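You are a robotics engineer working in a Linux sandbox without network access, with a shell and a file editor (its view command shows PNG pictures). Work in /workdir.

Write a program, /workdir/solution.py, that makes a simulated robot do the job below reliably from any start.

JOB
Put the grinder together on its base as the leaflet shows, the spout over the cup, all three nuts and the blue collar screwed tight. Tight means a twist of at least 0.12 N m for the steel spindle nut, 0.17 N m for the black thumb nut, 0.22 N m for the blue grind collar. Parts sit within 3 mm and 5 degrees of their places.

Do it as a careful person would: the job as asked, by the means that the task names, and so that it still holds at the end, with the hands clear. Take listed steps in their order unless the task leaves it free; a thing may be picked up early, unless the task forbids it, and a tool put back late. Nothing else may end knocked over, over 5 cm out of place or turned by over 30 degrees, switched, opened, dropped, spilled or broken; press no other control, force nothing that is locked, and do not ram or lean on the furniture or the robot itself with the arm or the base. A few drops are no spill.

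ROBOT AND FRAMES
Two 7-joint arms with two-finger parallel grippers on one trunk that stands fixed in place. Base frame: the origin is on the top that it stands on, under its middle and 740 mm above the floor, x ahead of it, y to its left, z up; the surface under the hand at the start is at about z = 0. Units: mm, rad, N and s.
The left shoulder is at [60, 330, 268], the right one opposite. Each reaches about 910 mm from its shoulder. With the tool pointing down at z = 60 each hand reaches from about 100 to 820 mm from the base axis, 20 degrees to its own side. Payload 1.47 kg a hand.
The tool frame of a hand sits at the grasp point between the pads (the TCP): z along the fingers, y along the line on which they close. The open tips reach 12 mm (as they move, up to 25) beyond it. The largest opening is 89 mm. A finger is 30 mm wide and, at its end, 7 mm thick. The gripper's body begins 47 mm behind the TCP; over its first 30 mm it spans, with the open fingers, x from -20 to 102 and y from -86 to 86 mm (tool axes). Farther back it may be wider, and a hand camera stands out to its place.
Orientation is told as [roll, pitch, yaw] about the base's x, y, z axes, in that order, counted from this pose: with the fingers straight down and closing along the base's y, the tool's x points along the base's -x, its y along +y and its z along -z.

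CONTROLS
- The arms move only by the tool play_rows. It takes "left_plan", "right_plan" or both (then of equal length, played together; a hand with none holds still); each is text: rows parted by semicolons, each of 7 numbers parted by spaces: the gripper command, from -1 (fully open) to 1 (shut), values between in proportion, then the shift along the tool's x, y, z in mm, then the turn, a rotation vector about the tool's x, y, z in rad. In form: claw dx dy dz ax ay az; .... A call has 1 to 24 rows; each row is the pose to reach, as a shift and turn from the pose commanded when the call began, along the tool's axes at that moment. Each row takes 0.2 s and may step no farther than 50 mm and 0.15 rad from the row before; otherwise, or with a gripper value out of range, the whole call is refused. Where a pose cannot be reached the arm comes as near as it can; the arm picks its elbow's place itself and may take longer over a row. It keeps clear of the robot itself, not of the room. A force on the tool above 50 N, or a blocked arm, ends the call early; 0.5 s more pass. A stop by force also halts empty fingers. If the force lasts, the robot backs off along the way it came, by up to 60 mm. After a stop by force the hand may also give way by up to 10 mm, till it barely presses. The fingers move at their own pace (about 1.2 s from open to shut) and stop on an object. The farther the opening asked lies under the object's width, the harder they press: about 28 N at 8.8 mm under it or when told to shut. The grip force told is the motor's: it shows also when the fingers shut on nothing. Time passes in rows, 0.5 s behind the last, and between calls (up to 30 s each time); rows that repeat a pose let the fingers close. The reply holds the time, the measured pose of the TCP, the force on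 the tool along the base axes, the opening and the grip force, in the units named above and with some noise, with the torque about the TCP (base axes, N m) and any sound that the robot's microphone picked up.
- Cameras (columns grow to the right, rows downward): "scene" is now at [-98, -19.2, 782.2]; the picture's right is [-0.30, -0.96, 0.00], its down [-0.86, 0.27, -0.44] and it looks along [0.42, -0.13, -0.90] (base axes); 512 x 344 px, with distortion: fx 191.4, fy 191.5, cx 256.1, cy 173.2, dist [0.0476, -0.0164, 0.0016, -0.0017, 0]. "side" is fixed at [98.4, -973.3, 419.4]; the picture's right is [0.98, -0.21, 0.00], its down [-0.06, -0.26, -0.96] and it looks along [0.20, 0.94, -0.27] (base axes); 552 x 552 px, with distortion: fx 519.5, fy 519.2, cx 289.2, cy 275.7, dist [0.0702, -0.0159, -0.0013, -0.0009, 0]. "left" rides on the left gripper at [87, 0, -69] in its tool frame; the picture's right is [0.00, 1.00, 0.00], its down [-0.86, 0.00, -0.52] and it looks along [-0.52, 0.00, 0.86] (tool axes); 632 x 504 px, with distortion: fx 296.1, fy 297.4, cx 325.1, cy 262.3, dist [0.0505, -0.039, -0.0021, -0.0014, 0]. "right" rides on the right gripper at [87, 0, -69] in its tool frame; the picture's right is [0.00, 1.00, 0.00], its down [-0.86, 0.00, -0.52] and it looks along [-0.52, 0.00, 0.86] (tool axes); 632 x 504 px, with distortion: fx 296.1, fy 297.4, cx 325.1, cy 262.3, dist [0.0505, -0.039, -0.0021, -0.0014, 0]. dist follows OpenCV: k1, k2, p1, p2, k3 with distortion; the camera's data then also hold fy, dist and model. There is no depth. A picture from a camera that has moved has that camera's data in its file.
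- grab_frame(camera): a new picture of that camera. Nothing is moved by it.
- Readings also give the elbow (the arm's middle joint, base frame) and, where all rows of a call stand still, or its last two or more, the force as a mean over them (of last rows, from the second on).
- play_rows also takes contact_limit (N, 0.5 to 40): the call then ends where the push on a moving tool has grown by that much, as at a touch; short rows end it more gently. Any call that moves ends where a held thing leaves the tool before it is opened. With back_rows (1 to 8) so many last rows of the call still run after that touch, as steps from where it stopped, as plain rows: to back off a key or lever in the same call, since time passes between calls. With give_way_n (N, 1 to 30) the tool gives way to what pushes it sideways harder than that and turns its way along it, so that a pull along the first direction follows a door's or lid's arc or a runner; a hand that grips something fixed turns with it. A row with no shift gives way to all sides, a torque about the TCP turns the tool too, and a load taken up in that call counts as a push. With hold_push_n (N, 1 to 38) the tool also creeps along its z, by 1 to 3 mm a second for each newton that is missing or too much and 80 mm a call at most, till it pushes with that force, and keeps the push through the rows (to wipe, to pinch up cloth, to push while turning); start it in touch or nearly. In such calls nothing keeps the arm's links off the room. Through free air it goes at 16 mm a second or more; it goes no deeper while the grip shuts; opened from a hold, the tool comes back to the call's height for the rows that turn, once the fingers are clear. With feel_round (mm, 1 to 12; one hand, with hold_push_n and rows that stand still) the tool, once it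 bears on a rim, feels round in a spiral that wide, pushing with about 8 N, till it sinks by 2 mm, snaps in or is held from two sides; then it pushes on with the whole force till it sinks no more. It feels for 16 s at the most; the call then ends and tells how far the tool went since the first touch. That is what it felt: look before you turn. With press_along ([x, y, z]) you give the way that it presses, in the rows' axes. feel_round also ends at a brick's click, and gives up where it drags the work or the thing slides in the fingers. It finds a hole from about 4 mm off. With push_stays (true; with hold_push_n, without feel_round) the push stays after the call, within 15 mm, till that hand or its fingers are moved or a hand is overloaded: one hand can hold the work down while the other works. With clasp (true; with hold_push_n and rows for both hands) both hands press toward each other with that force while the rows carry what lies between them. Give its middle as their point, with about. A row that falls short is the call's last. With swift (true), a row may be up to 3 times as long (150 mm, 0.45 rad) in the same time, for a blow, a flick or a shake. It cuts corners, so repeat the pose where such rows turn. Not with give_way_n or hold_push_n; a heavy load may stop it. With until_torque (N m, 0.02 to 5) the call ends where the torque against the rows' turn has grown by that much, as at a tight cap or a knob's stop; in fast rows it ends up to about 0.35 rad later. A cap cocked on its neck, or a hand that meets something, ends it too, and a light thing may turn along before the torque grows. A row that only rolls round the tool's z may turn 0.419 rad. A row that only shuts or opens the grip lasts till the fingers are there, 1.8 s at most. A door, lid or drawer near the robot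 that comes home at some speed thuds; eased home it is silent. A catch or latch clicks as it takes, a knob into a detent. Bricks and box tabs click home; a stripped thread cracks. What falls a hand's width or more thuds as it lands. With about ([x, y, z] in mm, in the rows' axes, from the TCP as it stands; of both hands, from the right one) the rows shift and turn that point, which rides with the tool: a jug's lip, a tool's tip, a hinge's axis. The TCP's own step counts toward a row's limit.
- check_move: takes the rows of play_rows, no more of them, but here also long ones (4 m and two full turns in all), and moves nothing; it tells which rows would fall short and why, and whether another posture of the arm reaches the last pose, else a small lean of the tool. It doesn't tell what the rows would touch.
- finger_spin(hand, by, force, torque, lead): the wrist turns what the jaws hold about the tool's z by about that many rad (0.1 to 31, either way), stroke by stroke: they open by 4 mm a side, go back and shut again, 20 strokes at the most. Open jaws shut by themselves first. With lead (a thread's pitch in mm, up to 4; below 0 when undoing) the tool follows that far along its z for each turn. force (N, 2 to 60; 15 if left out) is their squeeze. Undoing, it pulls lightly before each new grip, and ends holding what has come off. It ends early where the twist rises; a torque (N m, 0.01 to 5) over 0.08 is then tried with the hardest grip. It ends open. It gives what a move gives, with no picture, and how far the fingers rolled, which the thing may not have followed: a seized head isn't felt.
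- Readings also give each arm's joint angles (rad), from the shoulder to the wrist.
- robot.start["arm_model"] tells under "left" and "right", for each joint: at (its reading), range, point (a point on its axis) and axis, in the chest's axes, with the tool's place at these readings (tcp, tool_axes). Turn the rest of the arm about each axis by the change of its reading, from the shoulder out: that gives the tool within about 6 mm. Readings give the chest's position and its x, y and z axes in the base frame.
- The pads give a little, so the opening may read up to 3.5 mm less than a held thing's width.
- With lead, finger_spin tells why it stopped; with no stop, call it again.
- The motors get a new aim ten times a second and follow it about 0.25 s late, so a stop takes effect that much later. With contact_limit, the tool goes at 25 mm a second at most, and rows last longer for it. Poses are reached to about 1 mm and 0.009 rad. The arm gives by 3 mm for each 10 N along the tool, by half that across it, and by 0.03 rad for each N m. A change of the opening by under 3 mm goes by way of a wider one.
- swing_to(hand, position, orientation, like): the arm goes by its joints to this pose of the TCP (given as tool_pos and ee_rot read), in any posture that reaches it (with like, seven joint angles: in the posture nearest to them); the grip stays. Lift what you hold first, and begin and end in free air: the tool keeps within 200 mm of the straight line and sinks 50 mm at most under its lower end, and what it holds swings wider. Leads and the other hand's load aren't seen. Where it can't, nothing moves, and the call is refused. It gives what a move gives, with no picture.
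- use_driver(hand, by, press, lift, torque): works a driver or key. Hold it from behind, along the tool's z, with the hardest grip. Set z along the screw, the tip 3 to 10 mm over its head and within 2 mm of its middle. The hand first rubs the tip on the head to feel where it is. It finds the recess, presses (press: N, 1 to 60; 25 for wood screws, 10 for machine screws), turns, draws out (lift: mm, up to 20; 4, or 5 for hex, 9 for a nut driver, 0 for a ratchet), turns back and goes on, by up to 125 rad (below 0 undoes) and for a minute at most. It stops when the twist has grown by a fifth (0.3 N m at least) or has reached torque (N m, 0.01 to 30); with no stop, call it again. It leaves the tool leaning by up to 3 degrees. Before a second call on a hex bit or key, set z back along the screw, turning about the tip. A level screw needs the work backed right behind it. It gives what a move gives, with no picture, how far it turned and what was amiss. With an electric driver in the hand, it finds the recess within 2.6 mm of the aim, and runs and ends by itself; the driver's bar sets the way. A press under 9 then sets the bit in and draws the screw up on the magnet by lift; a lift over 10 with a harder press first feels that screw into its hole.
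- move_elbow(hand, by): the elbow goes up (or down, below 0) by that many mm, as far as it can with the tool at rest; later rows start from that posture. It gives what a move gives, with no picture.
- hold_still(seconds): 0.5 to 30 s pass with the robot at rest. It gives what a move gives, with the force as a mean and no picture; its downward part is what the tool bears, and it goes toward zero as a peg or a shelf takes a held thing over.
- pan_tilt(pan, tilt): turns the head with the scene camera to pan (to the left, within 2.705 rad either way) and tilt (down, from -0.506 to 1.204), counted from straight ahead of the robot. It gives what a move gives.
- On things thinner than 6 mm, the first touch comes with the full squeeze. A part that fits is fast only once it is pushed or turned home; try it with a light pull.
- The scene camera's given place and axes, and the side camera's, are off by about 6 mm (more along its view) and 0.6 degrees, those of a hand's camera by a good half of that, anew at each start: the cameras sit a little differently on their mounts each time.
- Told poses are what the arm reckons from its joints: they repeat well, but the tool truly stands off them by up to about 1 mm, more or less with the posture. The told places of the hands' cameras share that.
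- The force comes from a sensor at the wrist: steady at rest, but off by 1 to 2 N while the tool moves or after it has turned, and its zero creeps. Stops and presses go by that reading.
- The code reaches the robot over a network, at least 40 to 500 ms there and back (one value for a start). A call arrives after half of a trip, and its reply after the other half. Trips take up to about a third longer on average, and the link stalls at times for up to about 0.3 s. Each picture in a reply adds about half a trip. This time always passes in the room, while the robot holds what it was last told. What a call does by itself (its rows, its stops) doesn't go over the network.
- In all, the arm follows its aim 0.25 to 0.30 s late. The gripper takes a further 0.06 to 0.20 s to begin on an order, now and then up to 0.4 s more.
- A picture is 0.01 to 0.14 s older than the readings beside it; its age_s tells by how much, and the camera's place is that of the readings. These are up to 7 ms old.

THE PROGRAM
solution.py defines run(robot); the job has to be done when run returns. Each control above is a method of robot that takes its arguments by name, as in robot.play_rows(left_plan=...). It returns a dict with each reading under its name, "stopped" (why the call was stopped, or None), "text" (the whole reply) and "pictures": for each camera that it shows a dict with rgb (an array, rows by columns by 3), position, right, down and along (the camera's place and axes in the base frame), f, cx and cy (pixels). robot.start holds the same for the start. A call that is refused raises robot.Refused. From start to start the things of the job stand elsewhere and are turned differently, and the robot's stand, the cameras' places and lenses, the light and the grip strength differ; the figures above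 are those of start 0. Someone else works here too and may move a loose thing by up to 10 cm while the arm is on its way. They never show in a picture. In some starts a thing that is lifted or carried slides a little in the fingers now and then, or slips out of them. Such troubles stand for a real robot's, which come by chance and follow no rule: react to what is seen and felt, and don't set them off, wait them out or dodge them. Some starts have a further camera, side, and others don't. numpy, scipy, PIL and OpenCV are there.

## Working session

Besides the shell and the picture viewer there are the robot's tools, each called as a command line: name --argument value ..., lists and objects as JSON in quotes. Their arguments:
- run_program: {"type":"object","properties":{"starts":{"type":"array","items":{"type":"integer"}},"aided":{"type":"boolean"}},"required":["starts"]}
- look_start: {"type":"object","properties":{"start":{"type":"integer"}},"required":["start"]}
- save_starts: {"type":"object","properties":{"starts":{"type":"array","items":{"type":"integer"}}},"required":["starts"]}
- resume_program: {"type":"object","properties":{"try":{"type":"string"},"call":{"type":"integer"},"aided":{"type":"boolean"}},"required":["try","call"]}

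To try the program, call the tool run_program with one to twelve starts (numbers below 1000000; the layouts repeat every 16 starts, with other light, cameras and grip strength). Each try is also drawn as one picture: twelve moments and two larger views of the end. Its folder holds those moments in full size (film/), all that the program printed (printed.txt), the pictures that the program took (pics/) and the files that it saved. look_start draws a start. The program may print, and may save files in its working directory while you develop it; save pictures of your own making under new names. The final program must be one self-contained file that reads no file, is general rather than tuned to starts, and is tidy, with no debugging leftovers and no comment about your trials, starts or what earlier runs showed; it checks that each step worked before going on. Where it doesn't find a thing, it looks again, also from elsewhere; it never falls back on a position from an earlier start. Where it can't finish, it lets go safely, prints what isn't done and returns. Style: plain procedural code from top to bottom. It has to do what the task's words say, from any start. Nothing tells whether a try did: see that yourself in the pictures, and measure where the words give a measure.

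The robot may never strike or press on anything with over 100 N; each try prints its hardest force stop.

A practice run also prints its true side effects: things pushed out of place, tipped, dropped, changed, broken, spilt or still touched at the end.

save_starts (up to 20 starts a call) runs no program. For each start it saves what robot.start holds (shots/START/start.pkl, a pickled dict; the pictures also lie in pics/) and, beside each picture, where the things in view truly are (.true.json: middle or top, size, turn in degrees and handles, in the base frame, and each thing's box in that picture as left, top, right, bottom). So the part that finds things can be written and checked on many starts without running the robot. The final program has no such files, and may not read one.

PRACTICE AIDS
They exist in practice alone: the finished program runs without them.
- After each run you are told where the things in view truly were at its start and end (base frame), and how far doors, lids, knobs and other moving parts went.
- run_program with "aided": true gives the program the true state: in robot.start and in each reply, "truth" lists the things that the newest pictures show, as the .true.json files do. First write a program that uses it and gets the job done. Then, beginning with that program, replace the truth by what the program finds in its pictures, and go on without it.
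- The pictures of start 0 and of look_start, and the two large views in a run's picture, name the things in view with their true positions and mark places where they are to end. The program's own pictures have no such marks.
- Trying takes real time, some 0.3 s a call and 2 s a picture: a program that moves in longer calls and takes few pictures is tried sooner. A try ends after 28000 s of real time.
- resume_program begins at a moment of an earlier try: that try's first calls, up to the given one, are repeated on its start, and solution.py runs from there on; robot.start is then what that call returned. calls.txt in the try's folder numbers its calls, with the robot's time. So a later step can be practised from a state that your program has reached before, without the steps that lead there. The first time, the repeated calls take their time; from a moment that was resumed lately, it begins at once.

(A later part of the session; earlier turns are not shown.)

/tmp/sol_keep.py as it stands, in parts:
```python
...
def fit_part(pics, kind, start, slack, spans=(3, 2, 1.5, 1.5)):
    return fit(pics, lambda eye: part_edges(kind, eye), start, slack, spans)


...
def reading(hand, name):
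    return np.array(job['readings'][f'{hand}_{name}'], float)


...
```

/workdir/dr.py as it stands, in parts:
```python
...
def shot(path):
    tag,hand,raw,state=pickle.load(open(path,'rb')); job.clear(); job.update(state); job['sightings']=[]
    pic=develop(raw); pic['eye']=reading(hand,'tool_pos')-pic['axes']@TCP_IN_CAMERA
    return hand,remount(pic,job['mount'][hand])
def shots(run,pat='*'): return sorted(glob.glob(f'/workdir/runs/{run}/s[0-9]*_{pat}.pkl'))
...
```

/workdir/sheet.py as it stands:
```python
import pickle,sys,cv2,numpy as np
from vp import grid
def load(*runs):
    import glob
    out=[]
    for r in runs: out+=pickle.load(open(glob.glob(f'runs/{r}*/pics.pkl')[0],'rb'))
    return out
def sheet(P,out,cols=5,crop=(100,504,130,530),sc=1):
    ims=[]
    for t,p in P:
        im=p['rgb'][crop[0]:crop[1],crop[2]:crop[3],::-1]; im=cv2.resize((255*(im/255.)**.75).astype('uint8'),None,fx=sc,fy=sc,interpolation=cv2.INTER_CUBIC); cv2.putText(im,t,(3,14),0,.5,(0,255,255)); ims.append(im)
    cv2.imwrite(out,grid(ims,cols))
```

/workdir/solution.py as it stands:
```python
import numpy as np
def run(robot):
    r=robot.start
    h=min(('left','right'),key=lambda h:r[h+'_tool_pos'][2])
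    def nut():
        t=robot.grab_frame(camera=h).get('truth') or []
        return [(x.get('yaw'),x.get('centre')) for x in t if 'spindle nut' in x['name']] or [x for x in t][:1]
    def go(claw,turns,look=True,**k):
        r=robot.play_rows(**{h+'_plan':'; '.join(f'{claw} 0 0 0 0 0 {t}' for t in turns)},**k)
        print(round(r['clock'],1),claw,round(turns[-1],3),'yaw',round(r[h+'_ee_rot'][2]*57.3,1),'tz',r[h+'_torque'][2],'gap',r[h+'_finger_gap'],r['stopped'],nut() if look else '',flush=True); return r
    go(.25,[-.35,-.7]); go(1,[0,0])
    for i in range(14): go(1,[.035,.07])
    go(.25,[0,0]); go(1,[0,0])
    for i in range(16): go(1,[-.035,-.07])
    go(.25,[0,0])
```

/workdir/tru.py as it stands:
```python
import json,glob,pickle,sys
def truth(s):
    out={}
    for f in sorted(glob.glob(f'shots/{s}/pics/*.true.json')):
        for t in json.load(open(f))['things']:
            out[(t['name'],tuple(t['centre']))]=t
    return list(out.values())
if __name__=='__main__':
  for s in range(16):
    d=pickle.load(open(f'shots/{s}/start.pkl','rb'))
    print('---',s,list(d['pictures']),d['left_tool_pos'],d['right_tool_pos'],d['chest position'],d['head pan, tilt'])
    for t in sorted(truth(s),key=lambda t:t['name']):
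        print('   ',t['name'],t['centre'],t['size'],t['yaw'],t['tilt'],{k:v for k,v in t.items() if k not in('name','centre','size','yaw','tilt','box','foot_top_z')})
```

```bash
cd /workdir && cat dr.py rp.py mock.py && ls runs | tail -30 && cat runs/014_start3/printed.txt
```

```text
# dev env for looking at pictures dumped by a run
from dv import *
import dv
G=dv.__dict__
for f in('4_room','5_job'): exec(open(f'/workdir/src/{f}.py').read(),G)
def note(*w): print(*w)
G['note']=note
globals().update({k:v for k,v in G.items() if not k.startswith('__')})
def shot(path):
    tag,hand,raw,state=pickle.load(open(path,'rb')); job.clear(); job.update(state); job['sightings']=[]
    pic=develop(raw); pic['eye']=reading(hand,'tool_pos')-pic['axes']@TCP_IN_CAMERA
    return hand,remount(pic,job['mount'][hand])
def shots(run,pat='*'): return sorted(glob.glob(f'/workdir/runs/{run}/s[0-9]*_{pat}.pkl'))
def save(ims,cols,name='a'):
    h=max(i.shape[0] for i in ims); w=max(i.shape[1] for i in ims); rows=-(-len(ims)//cols)
    out=np.zeros((rows*h,cols*w,3),'uint8')
    for k,i in enumerate(ims): out[k//cols*h:k//cols*h+i.shape[0],k%cols*w:k%cols*w+i.shape[1]]=i
    cv2.imwrite(f'/workdir/v/{name}.png',out)
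import sys,re
run,t0,t1=sys.argv[1],float(sys.argv[2]),float(sys.argv[3]); W=int(sys.argv[4]) if len(sys.argv)>4 else 200
for blk in open(f'/workdir/runs/{run}/replies.txt').read().split('\n>>> ')[1:]:
    m=re.search(r'clock: ([\d.]+)',blk)
    if m: t=float(m.group(1))
    if t0<=t<=t1:
        L=blk.strip().split('\n'); h='left' if 'left' in L[0] else 'right'; o='right' if h=='left' else 'left'
        print('>>>',L[0][:W]); print('    ',' | '.join(l.replace(h+'_','') for l in L[1:] if not l.startswith((o,'chest','head')) and 'allow' not in l)[:900])
import sys,os,pickle,time,numpy as np
from tru import truth
src=open('solution.py').read()
def trial(s,verbose):
    g={}; exec(src,g); globals().update({k:g[k] for k in('unit','upright','wrap','turn','Rotation','GRIP','tip_length')})
    import dv,t_lay
    d=pickle.load(open(f'shots/{s}/start.pkl','rb')); x,y,a=t_lay.BASE[s%16]; base=upright((x,y),0,np.radians(a))
    parts=[[dv.KIND[t['name']],dv.tpose(t)] for t in truth(s) if t['name'] in dv.KIND]
    class R:
        Refused=type('Refused',(Exception,),{}); start=d
        def __init__(S): S.st={k:v for k,v in d.items() if k!='pictures'}; S.st['text']=''; S.held=None; S.pics=0
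        def pose(S,h): return np.array(S.st[h+'_tool_pos'],float),Rotation.from_euler('xyz',S.st[h+'_ee_rot']).as_matrix()*(-1,1,-1)
        def put(S,h,p,A,j7=None):
            o=g['stance_now'](h); S.st[h+'_tool_pos']=p; S.st[h+'_ee_rot']=Rotation.from_matrix(A*(-1,1,-1)).as_euler('xyz'); g['job']['readings']=S.st; n=g['stance_now'](h)
            q=list(S.st[h+'_joint angles']); q[6]=j7 if j7 is not None else q[6]-g['INWARD'][h]*wrap(n[3]-g['bearing'](h,n)-o[3]+g['bearing'](h,o)); S.st[h+'_joint angles']=q
            if abs(q[6])>3.2: print('   J7',q[6])
            if g['near_wall'](g['hand_points'](n,60)): print('   WALL',n)
        def play_rows(S,**k):
            h='left' if 'left_plan' in k else 'right'; rows=np.array([[float(v) for v in r.split()] for r in k[h+'_plan'].split(';')]); p,A=S.pose(h); assert len(rows)<=24
            st=np.diff(np.r_[np.zeros((1,7)),rows],axis=0); assert np.linalg.norm(st[:,1:4],axis=1).max()<50
            last=np.eye(3)
            for r in rows:
                assert Rotation.from_matrix(last.T@turn(r[4:])).magnitude()<(.15 if rows[:,1:6].any() else .419); last=turn(r[4:]); S.put(h,p+A@r[1:4],A@last)
            gap=(1-rows[-1,0])*44.4; p,A=S.pose(h); S.st['clock']+=.2*len(rows)+.7; S.st['stopped']='torque' if 'until_torque' in k else None
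            if gap<1 and not S.held:
                c=min(parts,key=lambda c:np.linalg.norm(c[1][:3]-p)); S.held=(c,(c[1][:3]-p)@A,h,c[1][5]-g['stance_now'](h)[3])
            if S.held and S.held[2]==h:
                S.held[0][1]=upright(p+A@S.held[1],(p+A@S.held[1])[2],S.held[3]+g['stance_now'](h)[3])
                if gap>1: S.held=None
                else: gap=GRIP[S.held[0][0]][0]
            S.st[h+'_finger_gap']=gap; S.st[h+'_torque']=[0,0,-.3*('until_torque' in k)]; return dict(S.st)
        def hold_still(S,**k): return dict(S.st)
        def finger_spin(S,**k): S.held=None; return dict(S.st,stopped='x')
        def check_move(S,**k): return dict(text='ok')
        def swing_to(S,hand,position,orientation,like):
            S.put(hand,np.array(position),Rotation.from_euler('xyz',orientation).as_matrix()*(-1,1,-1),like[6]); S.st[hand+'_joint angles']=like; S.st['clock']+=3; return dict(S.st)
        def grab_frame(S,camera):
            p,A=S.pose(camera); S.pics+=1
            return dict(text='',pictures={camera:dict(d['pictures'][camera],position=p+A@[87,0,-69],right=A[:,1],down=A@[-.856,0,-.517],along=A@[-.517,0,.856])})
    real=g['sight_base']; g['sight_base']=lambda pic,c,r: real(pic,c,r) if r==600 else (1,base)
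    g['fit']=lambda pics,m,start,*a:(np.r_[base,start[6:]] if m in(g['box_edges'],g['bare_base_edges']) else start,.8)
    g['sight_parts']=lambda pic,kinds,c,r:[(.7,k,p*[1,1,0,1,1,1]) for k,p in parts if k in kinds and p[2]<5]
    g['keep']=lambda*a:0; log=[]; g['note']=lambda*w:(log.append(w),verbose and print(f"[{g['job']['readings']['clock']:.0f}]",*w)); r=R(); t=time.time(); g['run'](r)
    print(s,'clock',round(r.st['clock']),'pics',r.pics,'cpu',round(time.time()-t,1),'base',[(w[1].round(2),((w[2]-base)*[1,1,1,1,1,57.3])[[0,1,5]].round()) for w in log if w[0]=='scene base'],'stock',[len(w[1]) for w in log if w[0]=='stock'])
    print('    ',[(w[1],w[4],w[6],w[8],w[10]) for w in log if w[0]=='  grip' and (w[8] or w[10]<12)])
for s in sys.argv[2:]: trial(int(s),int(sys.argv[1]))
002_start0
003_start0
004_start0
005_start14
006_start8
007_start8
008_start8
009_start8
010_start8
012_start14
012_start2
012_start3
012_start4
013_start0
013_start1
013_start2
013_start5
014_start0
014_start1
014_start2
014_start3
014_start5
014_start6
015_start2
016_start2
[0] scene base 0.62015444 [348. 201.   0.   0.   0.   0.]
[11]   sight base 0.74933946 [348.   198.     0.     0.     0.    -0.02]
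[11]   base [-0.14  1.13  1.38] 0.66
[28] calibrated right [350.1  199.82   0.     0.     0.    -0.12   0.85   1.39  -2.     2.84  -0.75   3.92] 0.7539925659676544
[55]   sight base 0.75310487 [347.1  193.82   0.     0.     0.    -0.02]
[55]   base [-0.26  0.39  1.42] 0.64
[72] calibrated left [349.89 199.92   0.     0.     0.    -0.45  -5.43   1.14  -2.84  -0.66  -6.95   7.75] 0.7616853215946778
[96] stock [('seal', [184.0, 317.0], 0.92), ('lid', [207.0, 17.0], 0.79), ('cup', [148.0, 596.0], 0.79), ('guard', [250.0, 419.0], 0.77), ('housing', [472.0, 452.0], 0.77), ('cone', [417.0, 332.0], 0.73), ('worm', [288.0, -128.0], 0.72), ('thumb nut', [295.0, 356.0], 0.71), ('bush', [73.0, 226.0], 0.68), ('spindle nut', [331.0, 64.0], 0.66), ('collar', [101.0, -35.0], 0.63), ('sweeper', [259.0, -243.0], 0.63), ('thumb nut', [168.0, 101.0], 0.62), ('ring', [135.0, 166.0], 0.59), ('hopper', [100.0, 57.0], 0.52)]
[96] STEP cup
[96]   grip cup left r 280 roll -0.6 tilt 0.0 room 102
[101]   close [(0.83, 'cup', [0.0, -1.7]), (0.38, 'hopper', [3.1, 0.6])]
[106]   low [-0.11  0.14 61.1 ] dz 0.8 shift [-0.77 -0.24 -0.  ] 0.68
[109]   shut 51.5 [-0.11  0.   61.3 ] shift [-0.95 -0.18 -0.  ] 0.0 0.67
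[117]   base [-0.33 -0.37  0.03] 0.79
[117]   slid [ 0.53 -0.03 -0.53] 0.78 of 0.67 51.5
[120]   slid [ 0.6  -0.01 -0.59] 0.76 of 0.67 51.5
[124]   above [-0.47  0.32] 0.02341017534971157
[126]   stop play_rows stopped in row 3 (left hand): the force on the tool changed by as much as was asked; the commanded pose now lies on the row's line, as far along as th
[126]   insert 0 [-0.97  0.12  3.79] [ 0.1  0.3 -0.7]
[126]   slid [ 0.55 -0.03 -0.63] 0.77 of 0.67 51.5
[127]   stop play_rows stopped in row 2 (left hand): the force on the tool changed by as much as was asked; the commanded pose now lies on the row's line, as far along as th
[127]   insert 1 [-0.82  0.3   0.23] [-0.9 -0.5  0.4]
[131]   base [-0.28 -0.51 -0.17] 0.88
[131]   placed [0.57 0.51] 0.82
[131] STEP bush
[131]   grip bush left r 104 roll 0.0 tilt -0.45 room 9
[135]   close [(0.75, 'bush', [-0.1, -0.2])]
[141]   low [10.34 -0.12 29.32] dz -0.1 shift [-0.18  1.6   0.08] 0.57
[143]   shut 20.0 [10.31 -0.   29.44] shift [-1.18  0.12  0.56] 0.0 0.61
[150]   set down [297.58  -0.32  -0.09   0.     0.     0.5 ] 20.0
[158]   grip bush right r 406 roll -0.4 tilt 0.0 room 27
[163]   close [(0.59, 'bush', [0.6, 0.7]), (0.18, 'hopper', [1.5, 0.6])]
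[167]   low [-0.39 -0.38 27.  ] dz 0.0 shift [-0.45  0.67  0.  ] 0.5
[169]   shut 20.0 [-0.03 -0.   26.8 ] shift [-0.65 -0.05  0.  ] 0.0 0.52
[173]   base [0.95 0.69 0.52] 0.9
[173]   slid [-0.03 -0.03  1.01] 0.5 of 0.52 20.0
[175]   slid [-0.01 -0.02 -0.21] 0.63 of 0.52 20.0
[179]   above [-0.17 -0.21] 0.1035179252400574
[182]   insert 0 [0.33 0.59 0.11] [-0.7 -0.7  3.2]
[186]   base [-0.45  0.15  0.05] 0.89
[186]   placed [ 0.21 -0.14] 0.7
[186] STEP sweeper
[189]   straighten [ 0.73  0.42  0.53  1.58 -0.22  1.2   1.3 ] [ 1.14  0.38  0.02  1.58 -0.01  1.19  1.16]
[189]   grip sweeper right r 218 roll -0.2 tilt 0.0 room 50
[193]   close [(0.73, 'sweeper', [-0.5, -0.2]), (0.47, 'cone', [2.8, 1.1]), (0.43, 'spindle nut', [1.2, 0.7]), (0.37, 'spindle nut', [11.6, -16.4])]
[197]   low [-0.24 -0.08 25.  ] dz -0.2 shift [ 0.41  0.04 -0.  ] 0.63
[200]   shut 44.7 [-0.39 -0.   25.2 ] shift [ 0.36 -0.06  0.  ] 0.0 0.63
[204]   base [-0.09 -0.02  0.05] 0.92
[204]   slid [-0.11  0.05  0.13] 0.69 of 0.63 44.7
[206]   slid [-0.04  0.09  0.07] 0.69 of 0.63 44.7
[210]   above [-0.67  0.58] 0.07768058563884565
[212]   stop play_rows stopped in row 5 (right hand): the force on the tool changed by as much as was asked; the commanded pose now lies on the row's line, as far along as t
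[212]   insert 0 [ 0.53  0.5  36.93] [ 0.2 -0.1  0.1]
[212]   slid [-0.03  0.07  0.03] 0.67 of 0.63 44.7
[215]   insert 1 [-0.16  0.18 -0.03] [0.4 0.7 2.3]
[218]   base [ 0.19  0.02 -0.15] 0.92
[218]   placed [-0.11 -0.12] 0.69
[218] STEP cone
[230]   straighten [ 0.17 -0.93 -0.51  2.35 -0.41  1.65  0.52] [-0.69 -0.76 -0.01  2.38 -0.01  1.52  0.01]
[230]   grip cone left r 357 roll 0.4 tilt 0.0 room 22
[234]   close [(0.71, 'cone', [0.9, 1.0]), (0.6, 'spindle nut', [0.1, -0.0]), (0.28, 'hopper', [2.2, 1.7]), (0.25, 'spindle nut', [9.4, 10.1])]
[238]   low [ 0.54 -0.46 26.6 ] dz -0.0 shift [-1.27  0.61  0.  ] 0.48
[240]   shut 32.0 [ 0.54 -0.   26.8 ] shift [-0.77  0.03  0.  ] 0.0 0.51
[244]   base [-0.01 -0.5  -0.26] 0.85
[244]   slid [-0.06 -0.08 -0.6 ] 0.49 of 0.51 32.0
[246]   slid [ 0.05  0.06 -0.45] 0.58 of 0.51 32.0
[250]   above [ 0.21 -0.42] 0.07363122920987743
[253]   stop play_rows stopped in row 9 (left hand): the force on the tool changed by as much as was asked; the commanded pose now lies on the row's line, as far along as th
[253]   insert 0 [0.28 0.04 0.25] [0.2 0.6 0.8]
[256]   base [-0.22  0.01 -0.07] 0.9
[256]   placed [ 0.15 -0.34] 0.5
[256] STEP worm
[259]   grip worm right r 305 roll -0.4 tilt 0.0 room 77
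[263]   close [(0.74, 'worm', [0.4, 0.3]), (0.21, 'hopper', [-0.4, -0.7])]
[267]   low [-0.38 -0.21 27.6 ] dz 0.1 shift [ 0.28 -0.49  0.  ] 0.55
[269]   shut 20.8 [-0.47 -0.   27.7 ] shift [ 0.09 -0.   -0.  ] 0.0 0.53
[273]   base [-0.06  0.71  0.41] 0.87
[273]   slid [ 0.04  0.03 -0.27] 0.55 of 0.53 20.8
[275]   slid [ 0.03 -0.04 -0.17] 0.59 of 0.53 20.8
[279]   above [-0.29  0.25] -0.2631015026254309
[281]   stop play_rows stopped in row 5 (right hand): the force on the tool changed by as much as was asked; the commanded pose now lies on the row's line, as far along as t
[281]   insert 0 [0.21 0.05 8.96] [ 0.6 -0.3  0. ]
[281]   slid [ 0.   -0.02  0.01] 0.54 of 0.53 20.8
[283]   insert 1 [ 0.34 -0.32 -0.31] [2.2 1.1 0.3]
[286]   base [ 0.21 -0.49  0.  ] 0.88
[286]   placed [0.55 0.36] 0.55
[286] STEP spindle nut
[294]   grip spindle nut left r 380 roll -0.4 tilt 0.0 room 14
[299]   close [(0.76, 'spindle nut', [0.5, -1.2]), (0.23, 'hopper', [1.0, 2.3])]
[304]   low [ 0.42 -0.32 28.8 ] dz -0.2 shift [-0.52 -0.15 -0.  ] 0.52
[306]   shut 20.8 [ 0.37 -0.   29.  ] shift [-0.48  0.08  0.  ] 0.0 0.61
[310]   base [-0.11 -0.03 -0.39] 0.84
[310]   slid [-0.14 -0.07  0.11] 0.56 of 0.61 20.8
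[312]   slid [-0.04 -0.02  0.29] 0.57 of 0.61 20.8
[314]   above [0.03 0.21] -0.04359331101510628
[315]   stop play_rows stopped in row 3 (left hand): the force on the tool changed by as much as was asked; the commanded pose now lies on the row's line, as far along as th
[315]   insert 0 [ 0.14 -0.06 -0.69] [0.  0.2 0.4]
[379]   spin 19.722 7 foot [349.11 199.94 135.42] left 26.86644249097369
[440]   spin 15.708 6 foot [349.2  200.08 134.52] left 11.15844249097369
[464]   stop finger_spin the twist at the wrist rose to the torque asked for
[464]   spin 1.868 3 foot [349.58 199.42 133.81] left 9.290442490973689
[470]   stop play_rows stopped in row 8 (left hand): the torque grew by the amount asked; the commanded pose is now the measured one
[473]   twist -0.13 0.0 rows stopped in row 8 ( foot 133.6133791784311
[485]   stop finger_spin the twist at the wrist rose to the torque asked for
[485]   spin 0.017 2 foot [349.84 199.58 133.41] left 9.27344249097369
[490]   stop play_rows stopped in row 6 (left hand): the torque grew by the amount asked; the commanded pose is now the measured one
[493]   twist -0.13 0.0 rows stopped in row 6 ( foot 133.3149280786626
[505]   stop finger_spin the twist at the wrist rose to the torque asked for
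[505]   spin 0.017 2 foot [349.72 199.36 133.11] left 9.25644249097369
[510]   stop play_rows stopped in row 6 (left hand): the torque grew by the amount asked; the commanded pose is now the measured one
[513]   twist -0.13 0.01 rows stopped in row 6 ( foot 132.71662446065503
the spindle nut bears a twist of 0.14 N m
[517]   base [-0.09 -0.05  0.01] 0.86
[517]   placed [ 0.04 -0.04] 0.64
[517] STEP housing
[517]   grip housing left r 429 roll -0.4 tilt 0.0 room 105
[521]   close [(0.78, 'housing', [-0.5, 1.3]), (0.37, 'lid', [-15.8, -0.4]), (0.32, 'ring', [-3.7, 0.8]), (0.26, 'lid', [4.2, -2.0])]
[526]   low [ 0.24 -0.2  55.1 ] dz 0.1 shift [-1.89 -0.48 -0.  ] 0.55
[528]   shut 58.8 [ 0.09 -0.   55.3 ] shift [-1.16  0.17  0.  ] 0.8 0.43
[532]   base [-0.27 -0.34 -0.03] 0.92
[532]   slid [ 0.96  0.23 -1.25] 0.48 of 0.43 58.8
[534]   slid [ 1.13  0.28 -1.55] 0.5 of 0.43 58.8
[537]   above [-0.13  0.03] 0.369746963671959
[540]   stop play_rows stopped in row 11 (left hand): the force on the tool changed by as much as was asked; the commanded pose now lies on the row's line, as far along as t
[540]   insert 0 [-0.52  0.27 21.45] [-0.6  0.1 -2.4]
[540]   slid [ 1.45  0.36 -0.64] 0.47 of 0.43 58.8
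[542]   stop play_rows stopped in row 5 (left hand): the force on the tool changed by as much as was asked; the commanded pose now lies on the row's line, as far along as th
[542]   insert 1 [ 1.48 -0.73  2.15] [-0.3  0.  -2.2]
[542]   slid [ 0.58  0.03 -1.37] 0.48 of 0.43 58.8
[546]   base [0.41 0.33 0.04] 0.84
[546]   placed [ 0.2  -0.63] 0.61
[546] STEP thumb nut
[546]   grip thumb nut left r 238 roll -0.4 tilt 0.0 room 14
[549]   close [(0.74, 'thumb nut', [-1.4, -1.2]), (0.27, 'hopper', [2.7, -3.6])]
[553]   low [-0.01 -0.13 32.8 ] dz -0.1 shift [0.14 0.19 0.  ] 0.58
[555]   shut 23.9 [-0.1 -0.  32.9] shift [0.1  0.24 0.  ] 0.0 0.66
[558]   base [-0.22 -0.18 -0.03] 0.83
[558]   slid [-0.07 -0.02  0.31] 0.6 of 0.66 23.9
[560]   slid [-0.04 -0.01  0.18] 0.6 of 0.66 23.9
[564]   above [-0.16 -0.22] -0.2607700909781065
[566]   stop play_rows stopped in row 3 (left hand): the force on the tool changed by as much as was asked; the commanded pose now lies on the row's line, as far along as th
[566]   insert 0 [-0.63  0.28 -0.78] [ 0.3 -0.2  0.4]
[630]   spin 19.548 7 foot [350.51 264.75  89.72] left 40.237346429518055
[692]   spin 15.708 6 foot [350.16 265.07  88.22] left 24.529346429518057
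[717]   stop finger_spin the twist at the wrist rose to the torque asked for
[717]   spin 2.182 3 foot [349.97 265.53  88.02] left 22.34734642951806
[723]   stop play_rows stopped in row 4 (left hand): the torque grew by the amount asked; the commanded pose is now the measured one
[725]   twist -0.15 0.0 rows stopped in row 4 ( foot 88.11577551416644
[738]   stop finger_spin the twist at the wrist rose to the torque asked for
[738]   spin 0.017 2 foot [349.72 265.72  88.12] left 22.33034642951806
[744]   stop play_rows stopped in row 7 (left hand): the torque grew by the amount asked; the commanded pose is now the measured one
[746]   twist -0.14 0.0 rows stopped in row 7 ( foot 87.91577551416643
[759]   stop finger_spin the twist at the wrist rose to the torque asked for
[759]   spin 0.017 2 foot [349.61 265.7   87.72] left 22.31334642951806
[765]   stop play_rows stopped in row 6 (left hand): the torque grew by the amount asked; the commanded pose is now the measured one
[768]   twist -0.11 -0.02 rows stopped in row 6 ( foot 87.8155900439163
[780]   stop finger_spin the twist at the wrist rose to the torque asked for
[780]   spin 0.0 2 foot [349.69 265.42  87.62] left 22.31334642951806
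[786]   stop play_rows stopped in row 6 (left hand): the torque grew by the amount asked; the commanded pose is now the measured one
[789]   twist -0.05 0.0 rows stopped in row 6 ( foot 87.31656977137266
[801]   stop finger_spin the twist at the wrist rose to the torque asked for
[801]   spin 0.017 2 foot [350.32 265.35  87.22] left 22.29634642951806
[808]   stop play_rows stopped in row 7 (left hand): the torque grew by the amount asked; the commanded pose is now the measured one
[810]   twist -0.15 -0.01 rows stopped in row 7 ( foot 87.41572923868256
[822]   stop finger_spin the twist at the wrist rose to the torque asked for
[822]   spin 0.0 2 foot [350.46 265.52  87.22] left 22.29634642951806
[829]   stop play_rows stopped in row 6 (left hand): the torque grew by the amount asked; the commanded pose is now the measured one
[831]   twist 0.0 0.0 rows stopped in row 6 ( foot 87.01545121737206
stopped: the thumb nut does not come tight; not done: thumb nut, thumb nut, ring, collar, seal, hopper, guard, lid
```

View /workdir/start0/pics/000_scene.png

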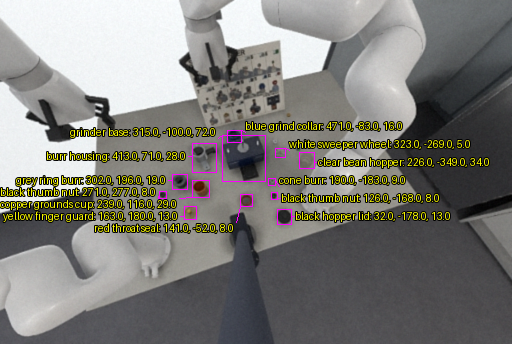

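```bash
cd /workdir && cat runs/016_start2/printed.txt | cut -c1-160 | head -70; echo; grep -n "LOST\|SLID\|left the tool\|SOUND" runs/01[34]_*/printed.txt | cut -c1-220; nproc; free -g
```

```text
448.5 0.25 -0.7 yaw -122.8 tz -0.01 gap 33.1 None [(-58.0, [389.0, 177.0, 139.0])]
450.2 1 0 yaw -122.9 tz -0.02 gap 20.7 None [(-58.0, [389.0, 177.0, 139.0])]
451.3 1 0.07 yaw -126.7 tz 0.04 gap 20.7 None [(-58.0, [389.0, 177.0, 139.0])]
452.5 1 0.07 yaw -130.5 tz 0.08 gap 20.3 None [(-58.0, [389.0, 177.0, 139.0])]
453.6 1 0.07 yaw -134.4 tz 0.14 gap 20.3 None [(-58.0, [389.0, 177.0, 139.0])]
454.7 1 0.07 yaw -138.3 tz 0.23 gap 20.7 None [(-58.0, [389.0, 177.0, 139.0])]
455.8 1 0.07 yaw -142.5 tz 0.19 gap 20.7 None [(-58.0, [389.0, 177.0, 139.0])]
456.9 1 0.07 yaw -146.4 tz 0.12 gap 20.7 None [(-58.0, [389.0, 177.0, 139.0])]
457.9 1 0.07 yaw -150.8 tz 0.09 gap 20.7 None [(-58.0, [389.0, 177.0, 139.0])]
459.0 1 0.07 yaw -154.8 tz 0.08 gap 20.7 None [(-58.0, [389.0, 177.0, 139.0])]
460.1 1 0.07 yaw -158.7 tz 0.02 gap 20.3 None [(-58.0, [389.0, 177.0, 139.0])]
461.2 1 0.07 yaw -162.7 tz 0.08 gap 20.3 None [(-58.0, [389.0, 177.0, 139.0])]
462.3 1 0.07 yaw -166.3 tz 0.2 gap 20.3 None [(-58.0, [389.0, 177.0, 139.0])]
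463.4 1 0.07 yaw -170.4 tz 0.18 gap 20.7 None [(-58.0, [389.0, 177.0, 139.0])]
464.5 1 0.07 yaw -174.5 tz 0.17 gap 20.7 None [(-58.0, [389.0, 177.0, 139.0])]
465.6 1 0.07 yaw -178.7 tz 0.13 gap 20.7 None [(-58.0, [389.0, 177.0, 139.0])]
467.1 0.25 0 yaw -178.7 tz 0.0 gap 32.8 None [(-58.0, [389.0, 177.0, 139.0])]
468.8 1 0 yaw -178.7 tz 0.01 gap 20.7 None [(-58.0, [389.0, 177.0, 139.0])]
469.8 1 -0.07 yaw -175.0 tz -0.08 gap 20.7 None [(-58.0, [389.0, 177.0, 139.0])]
470.9 1 -0.07 yaw -170.9 tz -0.06 gap 20.7 None [(-58.0, [389.0, 177.0, 139.0])]
472.0 1 -0.07 yaw -167.0 tz 0.03 gap 20.3 None [(-58.0, [389.0, 177.0, 139.0])]
473.1 1 -0.07 yaw -163.1 tz -0.1 gap 20.3 None [(-58.0, [389.0, 177.0, 139.0])]
474.2 1 -0.07 yaw -159.2 tz -0.19 gap 20.3 None [(-57.0, [389.0, 177.0, 139.0])]
475.3 1 -0.07 yaw -155.4 tz -0.22 gap 20.3 None [(-54.0, [389.0, 177.0, 139.0])]
476.4 1 -0.07 yaw -151.1 tz -0.17 gap 20.3 None [(-50.0, [389.0, 177.0, 139.0])]
477.4 1 -0.07 yaw -147.3 tz -0.17 gap 20.3 None [(-46.0, [389.0, 177.0, 139.0])]
478.5 1 -0.07 yaw -143.0 tz -0.11 gap 20.3 None [(-42.0, [389.0, 177.0, 139.0])]
479.6 1 -0.07 yaw -138.8 tz -0.1 gap 20.3 None [(-38.0, [389.0, 177.0, 139.0])]
480.7 1 -0.07 yaw -135.1 tz -0.06 gap 20.3 None [(-34.0, [389.0, 177.0, 139.0])]
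481.8 1 -0.07 yaw -130.9 tz -0.02 gap 20.3 None [(-30.0, [389.0, 177.0, 139.0])]
482.9 1 -0.07 yaw -126.9 tz -0.01 gap 20.3 None [(-25.0, [389.0, 177.0, 139.0])]
484.0 1 -0.07 yaw -122.8 tz -0.02 gap 20.3 None [(-21.0, [389.0, 177.0, 139.0])]
485.1 1 -0.07 yaw -119.0 tz -0.02 gap 20.3 None [(-17.0, [389.0, 177.0, 139.0])]
486.2 1 -0.07 yaw -115.0 tz -0.02 gap 20.3 None [(-13.0, [389.0, 177.0, 139.0])]
487.7 0.25 0 yaw -115.0 tz -0.01 gap 33.5 None [(-13.0, [389.0, 177.0, 139.0])]

runs/013_start0/printed.txt:17:[116]   SLID
runs/013_start0/printed.txt:27:[145]   SLID
runs/013_start0/printed.txt:37:[173]   SLID
runs/013_start0/printed.txt:47:[202]   SLID
runs/013_start0/printed.txt:57:[229]   SLID
runs/013_start0/printed.txt:66:[255]   SLID
runs/013_start1/printed.txt:17:[124]   SLID
runs/013_start1/printed.txt:27:[156]   SLID
runs/013_start1/printed.txt:36:[185]   SLID
runs/013_start1/printed.txt:45:[214]   SLID
runs/013_start1/printed.txt:54:[242]   SLID
runs/013_start1/printed.txt:62:[271]   SLID
runs/013_start2/printed.txt:16:[97]   SLID
runs/013_start2/printed.txt:25:[120]   SLID
runs/013_start2/printed.txt:34:[144]   SLID
runs/013_start2/printed.txt:42:[167]   SLID
runs/013_start2/printed.txt:51:[191]   SLID
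runs/013_start2/printed.txt:60:[215]   SLID
runs/013_start5/printed.txt:17:[109]   SLID
runs/013_start5/printed.txt:27:[137]   SLID
runs/013_start5/printed.txt:36:[161]   SLID
runs/013_start5/printed.txt:45:[185]   SLID
runs/013_start5/printed.txt:53:[209]   SLID
runs/013_start5/printed.txt:62:[234]   SLID
runs/014_start0/printed.txt:15:[112]   stop play_rows stopped in row 8 (left hand): the held thing left the tool; the commanded pose is now the measured one
runs/014_start0/printed.txt:17:[112]   LOST on the way [268.91  79.68  82.     0.     0.    -0.45]
runs/014_start2/printed.txt:35:[125]   SLID
runs/014_start2/printed.txt:44:[145]   SLID
runs/014_start2/printed.txt:52:[161]   SLID
runs/014_start5/printed.txt:31:[145]   SLID
runs/014_start6/printed.txt:46:[182]   SLID
runs/014_start6/printed.txt:53:[201]   stop play_rows stopped in row 8 (right hand): the held thing left the tool; the commanded pose is now the measured one
runs/014_start6/printed.txt:55:[201]   LOST on the way [256.11 -78.97 127.1    0.     0.    -0.41]
2
               total        used        free      shared  buff/cache   available
Mem:               3           0           3           0           0           3
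Swap:              0           0           0
```

```bash
cd /workdir && python3 rp.py 014_start0 108 116 700 | cut -c1-1100; cat dv.py; cat tru.py; python3 -c "
import json;print(json.dumps(json.load(open('shots/0/pics/000_scene.true.json')))[:2500])" 2>/dev/null || ls shots/0 shots/0/pics
```

```text
>>> play_rows {'left_plan': '1.0000 0.0000 0.0000 0.0000 0.0000 0.0000 0.0000; 1.0000 0.0000 0.0000 0.0000 0.0000 0.0000 0.0000'}
     clock: 109.7 | tool_pos: [239.6, 116.0, 59.8] | ee_rot: [0.0, -0.002, 2.672] | force: [-0.3, -0.2, 0.1] | mean force: [-0.02, -0.09, 0.12] | torque: [0.02, -0.01, 0.0] | finger_gap: 52.0 | gripper_force: 27.7 | joint angles: [-0.007, -0.487, 1.026, 2.871, 0.705, 0.667, -0.096] | elbow: [-53.1, 283.8, 540.1]
>>> grab_frame {'camera': 'left'}
     taken
>>> play_rows {'left_plan': '1.0000 -0.0820 -0.0000 -40.9999 0.0000 -0.0000 0.0000; 1.0000 -0.1640 0.0000 -81.9999 0.0000 -0.0000 0.0000; 1.0000 11.1484 5.0977 -82.0225 0.0002 0.0001 0.1213; 1.0000 22.4521 10.2152 -82.0452 0.0005 0.0002 0.2427; 1.0000 33.7472 15.3523 -82.0678 0.0007 0.0003 0.3640; 1.0000 45.0336 20.5091 -82.0904 0.0009 0.0004 0.4854; 1.0000 56.3112 25.6856 -82.1130 0.0011 0.0004 0.6067; 1.0000 67.5800 30.8817 -82.1356 0.0013 0.0005 0.7280; 1.0000 78.8401 36.0975 -82.1582 0.0014 0.0006 0.8494; 1.0000 90.0700 41.3329 -92.8807 0.0016 0.0007 0.9707; 1.0000 101.3124 46.5879 -92.9032 0.0017 0.0007 1.0921; 1.0000 112.5459 51.8626 -92.9257 0.0019 0.0008 1.2134; 1.0000 123.7320 57.1568 -
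     clock: 112.1 | tool_pos: [269.2, 79.3, 141.8] | ee_rot: [0.0, -0.002, 2.222] | force: [-0.2, 0.0, 0.1] | torque: [-0.01, -0.03, -0.01] | finger_gap: 0.0 | gripper_force: 17.7 | joint angles: [0.045, -0.525, 0.824, 2.648, 0.478, 0.929, -0.422] | elbow: [-58.2, 297.1, 538.9] | stopped in row 8 (left hand): the held thing left the tool; the commanded pose is now the measured one
>>> play_rows {'left_plan': '-0.4414 0.0000 0.0000 0.0000 0.0000 0.0000 0.0000; -0.4414 0.0000 0.0000 0.0000 0.0000 0.0000 0.0000'}
     clock: 114.2 | tool_pos: [268.8, 79.4, 141.5] | ee_rot: [0.0, -0.002, 2.224] | force: [-0.3, -0.2, 0.0] | mean force: [-0.28, -0.21, 0.08] | torque: [0.03, -0.04, -0.01] | finger_gap: 64.3 | gripper_force: 0.1 | joint angles: [0.047, -0.525, 0.826, 2.649, 0.478, 0.927, -0.422] | elbow: [-58.2, 297.1, 538.9]
>>> play_rows {'left_plan': '-0.4414 -0.0210 0.0000 -10.4899 -0.0000 0.0000 -0.0000; -0.4414 -0.0210 0.0000 -10.4899 -0.0000 0.0000 -0.0000'}
     clock: 115.3 | tool_pos: [269.0, 79.7, 152.6] | ee_rot: [0.0, 0.0, 2.224] | force: [-0.1, -0.1, -0.2] | torque: [0.01, -0.02, -0.01] | finger_gap: 64.3 | gripper_force: 0.0 | joint angles: [0.054, -0.55, 0.803, 2.632, 0.473, 0.969, -0.424] | elbow: [-63.9, 298.8, 536.9]
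import glob,pickle,json,os,time
exec(open('/workdir/src/1_head.py').read()); exec(open('/workdir/src/2_vision.py').read())
for f in ('3_find',):
    if os.path.exists(f'/workdir/src/{f}.py'): exec(open(f'/workdir/src/{f}.py').read())
np.set_printoptions(precision=2,suppress=True,linewidth=220)
from vp import grid as tile
from sheet import load
from tru import truth
KIND={'copper grounds cup':'cup','brass bush':'bush','white sweeper wheel':'sweeper','cone burr':'cone','green feed worm':'worm','steel spindle nut':'spindle nut','burr housing':'housing','black thumb nut':'thumb nut','grey ring burr':'ring','blue grind collar':'collar','red throat seal':'seal','clear bean hopper':'hopper','yellow finger guard':'guard','black hopper lid':'lid'}
def tpose(t):
    c=np.array(t['centre'][:2],float); yaw=0
    if 'housing' in t['name']: yaw=np.radians(t['yaw']+90); c=c+22*unit(yaw)
    return upright(c,0,wrap(yaw))
def overlay(pic,model,pose,size=300,pad=12,label=''):
    C,seen=model(to_local(pose,pic['eye'])); u=project(pic,to_world(pose,C))[seen]
    lo,hi=u.min(0)-pad,u.max(0)+pad; c=(lo+hi)/2; k=size/(hi-lo).max()
    A=np.array([[k,0,size/2-k*c[0]],[0,k,size/2-k*c[1]]]); im=cv2.warpAffine(pic['image'][...,::-1],A,(size,size),flags=cv2.INTER_CUBIC)
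    im=(255*(im/255.)**.7).astype('uint8')
    for v in np.round(u*k+A[:,2]).astype(int):
        if 0<=v.min() and v.max()<size: im[v[1],v[0]]=(255,0,255)
    cv2.putText(im,label,(2,11),0,.4,(0,255,255)); return im
def bundle(x,views,prior,spans=(3,2,1.5,1.5,1.5),eps=None):
    """views(x) -> list of (pic, world curves, seen); prior: sigma for each number"""
    x=np.array(x,float); x0=x.copy(); prior=np.array(prior,float); free=np.flatnonzero(prior)
    for span in spans:
        V=views(x); U=[project(p,C) for p,C,s in V]; E=[nearest_edges(v[0],u,span) for v,u in zip(V,U)]; S=[v[2]&in_frame(v[0],u) for v,u in zip(V,U)]
        J=[]
        for i in free:
            y=x.copy(); y[i]+=prior[i]*.003
            J.append(np.concatenate([((project(p,C)-u)*e[0]).sum(-1)[s] if C.shape[:2]==u.shape[:2] else np.zeros(s.sum()) for (p,C,_),u,e,s in zip(views(y),U,E,S)])/.003)
        J=np.array(J).T; off,cl,ln=[np.concatenate([e[k][s] for e,s in zip(E,S)]) for k in(1,2,3)]; miss=off; ch=(x-x0)[free]/prior[free]
        for sc in span*np.array([1,.6,.4,.3,.3]):
            W=J.T*(cl*ln/(1+(miss/sc)**2)**2); st=np.linalg.solve(W@J+np.eye(len(free)),W@off-ch); miss=off-J@st
        x[free]+=st*prior[free]
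    return x,np.average(cl*np.exp(-(miss/.9)**2),weights=ln)
import json,glob,pickle,sys
def truth(s):
    out={}
    for f in sorted(glob.glob(f'shots/{s}/pics/*.true.json')):
        for t in json.load(open(f))['things']:
            out[(t['name'],tuple(t['centre']))]=t
    return list(out.values())
if __name__=='__main__':
  for s in range(16):
    d=pickle.load(open(f'shots/{s}/start.pkl','rb'))
    print('---',s,list(d['pictures']),d['left_tool_pos'],d['right_tool_pos'],d['chest position'],d['head pan, tilt'])
    for t in sorted(truth(s),key=lambda t:t['name']):
        print('   ',t['name'],t['centre'],t['size'],t['yaw'],t['tilt'],{k:v for k,v in t.items() if k not in('name','centre','size','yaw','tilt','box','foot_top_z')})
{"time_s": 0.0, "things": [{"name": "copper grounds cup", "centre": [239.0, 116.0, 29.0], "size": [52.0, 52.0, 58.0], "yaw": 176.0, "tilt": 0, "foot_top_z": [0.0, 58.0], "box": [192, 180, 209, 197]}, {"name": "brass bush", "centre": [524.0, -392.0, 4.0], "size": [20.0, 20.0, 8.0], "yaw": -79.0, "tilt": 0, "foot_top_z": [0.0, 8.0]}, {"name": "white sweeper wheel", "centre": [323.0, -269.0, 5.0], "size": [46.0, 46.0, 10.0], "yaw": -26.0, "tilt": 0, "foot_top_z": [0.0, 10.0], "box": [275, 148, 285, 157]}, {"name": "cone burr", "centre": [190.0, -183.0, 9.0], "size": [32.0, 32.0, 18.0], "yaw": 165.0, "tilt": 0, "foot_top_z": [0.0, 18.0], "box": [268, 178, 275, 185]}, {"name": "green feed worm", "centre": [316.0, -359.0, 6.0], "size": [21.0, 21.0, 12.0], "yaw": -177.0, "tilt": 0, "foot_top_z": [0.0, 12.0]}, {"name": "burr housing", "centre": [413.0, 71.0, 28.0], "size": [158.0, 102.0, 56.0], "yaw": 13.0, "tilt": 0, "foot_top_z": [0.0, 56.0], "box": [192, 143, 216, 172]}, {"name": "grey ring burr", "centre": [302.0, 196.0, 19.0], "size": [57.0, 57.0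, 38.0], "yaw": 14.0, "tilt": 0, "foot_top_z": [0.0, 38.0], "box": [172, 174, 187, 189]}, {"name": "red throat seal", "centre": [141.0, -52.0, 8.0], "size": [49.0, 49.0, 16.0], "yaw": 122.0, "tilt": 0, "foot_top_z": [0.0, 16.0], "box": [240, 194, 252, 206]}, {"name": "clear bean hopper", "centre": [226.0, -349.0, 34.0], "size": [58.0, 58.0, 68.0], "yaw": 78.0, "tilt": 0, "foot_top_z": [0.0, 68.0], "box": [299, 152, 314, 168]}, {"name": "yellow finger guard", "centre": [163.0, 180.0, 13.0], "size": [50.0, 50.0, 25.0], "yaw": -107.0, "tilt": 0, "foot_top_z": [0.0, 25.0], "box": [184, 206, 196, 219]}, {"name": "black hopper lid", "centre": [32.0, -178.0, 13.0], "size": [58.0, 58.0, 25.0], "yaw": 30.0, "tilt": 0, "foot_top_z": [0.0, 25.0], "box": [277, 209, 291, 224]}, {"name": "steel spindle nut", "centre": [383.0, -266.0, 7.0], "size": [21.0, 21.0, 13.0], "yaw": 75.0, "tilt": 0, "foot_top_z": [0.0, 13.0]}, {"name": "black thumb nut", "centre": [271.0, 277.0, 8.0], "size": [24.0, 24.0, 15.0], "yaw": -4.0, "tilt": 0, "foot_top_z": [0.0, 15.0], "box": [159, 191, 166, 198]}, {"name": "black thumb nut", "centre": [126.0, -168.0, 8.0], "size": [24.0, 24.0, 15.0], "yaw": 91.0, "tilt": 0, "foot_top_z": [0.0, 15.0], "box": [271, 192, 277, 199]}, {"name": "blue grind collar", "centre": [471.0, -83.0, 16.0], "size": [68.0, 68.0, 32.0], "yaw": 82.0, "tilt": 0, "foot_top_z": [0.0, 32.0], "box": [227, 130, 241, 142]}, {"name": "grind
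```

```bash
cd /workdir && cat > t_slide.py <<'E'
from dr import *
import sys
for run in sys.argv[1:]:
  for p in shots(run):
    if not any(k in p for k in('_over_','_above_','_caught_')): continue
    hand,pic=shot(p); load=job['load']; kind,seen=load['kind'],load['seen']
    ag=dict(pic,**load['camera'])
    prof=[fit_part([ag],kind,seen-(0,0,s,0,0,0),[.3,.3,.3,0,0,0],(1.5,1.5))[1] for s in np.arange(-2,10,1.)]
    print(run[4:],os.path.basename(p)[:22].ljust(22),'q0 %.2f'%load['quality'],' '.join(('[%2d]' if q==max(prof) else ' %2d ')%(100*q) for q in prof),reading(hand,'finger_gap'))
E
python3 t_slide.py 014_start1 014_start2 014_start5 014_start6
```

```text
start1 s022_over_cup.pkl      q0 0.74  59   66  [76]  75   49   43   44   43   39   40   43   43  51.5
start1 s023_above_cup.pkl     q0 0.74  53   76  [77]  73   44   46   44   45   40   45   45   42  51.5
start1 s028_over_bush.pkl     q0 0.58  28   58  [59]  48   53   35   33   33   45   56   57   54  19.5
start1 s029_above_bush.pkl    q0 0.58  34  [62]  60   53   56   37   37   33   41   45   49   39  19.5
start1 s030_caught_bush.pkl   q0 0.58  29   51   55  [56]  44   32   29   34   37   47   48   36  19.5
start1 s031_caught_bush.pkl   q0 0.58  31   47  [55]  53   45   29   30   35   40   48   47   39  19.5
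start1 s039_over_sweeper.pkl  q0 0.67  34   64  [67]  66   38   45   40   41   36   43   33   31  43.7
start1 s040_above_sweeper.pkl q0 0.67  34   62  [66]  65   36   41   40   38   39   43   31   30  43.7
start1 s041_caught_sweeper.pk q0 0.67  33   63  [64]  63   39   48   47   37   38   41   35   30  43.7
start1 s042_caught_sweeper.pk q0 0.67  41   61  [63]  62   38   47   46   34   37   43   40   30  43.7
start1 s047_over_cone.pkl     q0 0.53  28   48  [59]  56   34   34   36   35   33   27   27   36  32.0
start1 s048_above_cone.pkl    q0 0.53  38   47  [55]  50   41   35   36   37   38   26   29   39  32.0
start1 s056_over_worm.pkl     q0 0.47  41  [54]  53   53   44   38   38   38   35   33   32   32  20.8
start1 s057_above_worm.pkl    q0 0.47  42   55   54  [55]  43   39   42   39   40   32   32   37  20.8
start1 s065_over_spindle_nut. q0 0.57  46   55  [55]  47   46   37   34   37   38   36   33   40  20.3
start1 s066_above_spindle_nut q0 0.57 [54]  47   54   50   49   35   38   41   40   37   42   37  20.3
start2 s021_over_cup.pkl      q0 0.79  48   45  [78]  78   41   41   36   35   37   38   38   38  51.1
start2 s022_above_cup.pkl     q0 0.79  52   69  [77]  75   42   42   37   40   39   38   40   43  51.1
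start2 s023_caught_cup.pkl    q0 0.79  49   75  [76]  73   46   45   40   40   39   39   42   42  51.1
start2 s028_over_bush.pkl     q0 0.51  54   56   52   52   31   34   29   44  [58]  58   45   35  19.5
start2 s032_over_bush.pkl     q0 0.50  28   53   53   55   59   34   34   46   48  [59]  58   35  19.5
start2 s036_over_bush.pkl     q0 0.51  28   58   57   55   56   33   32   34   43  [59]  58   35  19.5
start2 s040_over_bush.pkl     q0 0.50  30   22   30   57   57   57  [61]  34   34   32   41   52  19.5
start2 s041_above_bush.pkl    q0 0.50  25   25   27   53   53   57  [60]  42   37   36   39   48  19.5
start2 s046_over_sweeper.pkl  q0 0.60  39   44   67   70  [70]  41   45   36   38   35   33   28  44.5
start2 s047_above_sweeper.pkl q0 0.60  38   39   63  [65]  64   41   42   38   34   36   33   32  44.5
start2 s052_over_cone.pkl     q0 0.46  31  [54]  50   47   41   28   28   27   33   35   32   37  31.6
start2 s053_above_cone.pkl    q0 0.46  27   50   50  [53]  36   31   31   32   33   34   37   36  31.6
start2 s058_over_worm.pkl     q0 0.50  41   44  [52]  51   35   30   35   32   33   33   29   32  20.7
start2 s059_above_worm.pkl    q0 0.50  37   49   52  [53]  45   43   43   40   40   38   42   41  20.7
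start2 s064_over_spindle_nut. q0 0.59  48   42  [61]  56   44   36   31   36   33   39   38   44  20.3
start2 s065_above_spindle_nut q0 0.59  59   52  [66]  50   53   41   38   39   34   38   35   39  20.3
start5 s022_over_cup.pkl      q0 0.75  54   51  [79]  78   49   41   38   37   38   40   40   39  51.5
start5 s023_above_cup.pkl     q0 0.75  52   77  [78]  68   48   44   40   41   46   46   43   40  51.5
start5 s028_over_bush.pkl     q0 0.47  55  [58]  48   52   32   34   31   43   50   53   31   32  19.5
start5 s032_over_bush.pkl     q0 0.52  59  [62]  56   60   30   32   32   43   52   53   48   37  19.5
start5 s033_above_bush.pkl    q0 0.52  54  [56]  48   50   36   35   32   38   47   51   42   41  19.5
start5 s034_caught_bush.pkl   q0 0.52 [50]  49   48   43   29   35   32   38   44   50   41   34  19.5
start5 s042_over_sweeper.pkl  q0 0.61  36   55   64  [65]  36   39   41   34   38   37   31   31  45.6
start5 s043_above_sweeper.pkl q0 0.61  36   59   65  [67]  38   39   40   37   37   38   31   34  45.6
start5 s048_over_cone.pkl     q0 0.54  31   45  [55]  51   35   36   32   32   34   37   30   31  32.0
start5 s049_above_cone.pkl    q0 0.54  35   50  [55]  46   38   39   40   43   37   36   35   37  32.0
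start5 s050_caught_cone.pkl   q0 0.54  39   44  [56]  51   34   35   34   37   31   37   37   37  32.0
start6 s025_over_cup.pkl      q0 0.69  55   49  [79]  78   44   42   41   41   39   38   38   39  52.1
start6 s026_above_cup.pkl     q0 0.69  50   77  [77]  75   42   39   40   37   37   42   41   39  52.1
start6 s027_caught_cup.pkl    q0 0.69  52   79  [79]  46   43   43   43   41   37   38   37   40  52.1
start6 s035_over_bush.pkl     q0 0.49  38   58   58   51  [60]  38   36   38   43   54   52   48  19.6
start6 s044_over_bush.pkl     q0 0.52  41   61   60   52  [62]  38   36   37   41   52   52   50  19.6
start6 s045_above_bush.pkl    q0 0.52  29  [57]  56   51   51   44   38   38   38   43   50   42  19.6
start6 s046_caught_bush.pkl   q0 0.52  32  [56]  51   49   53   41   37   38   36   51   51   46  19.6
start6 s047_caught_bush.pkl   q0 0.52  38   52   51   43   47   33   31   34   45  [52]  48   34  19.6
```

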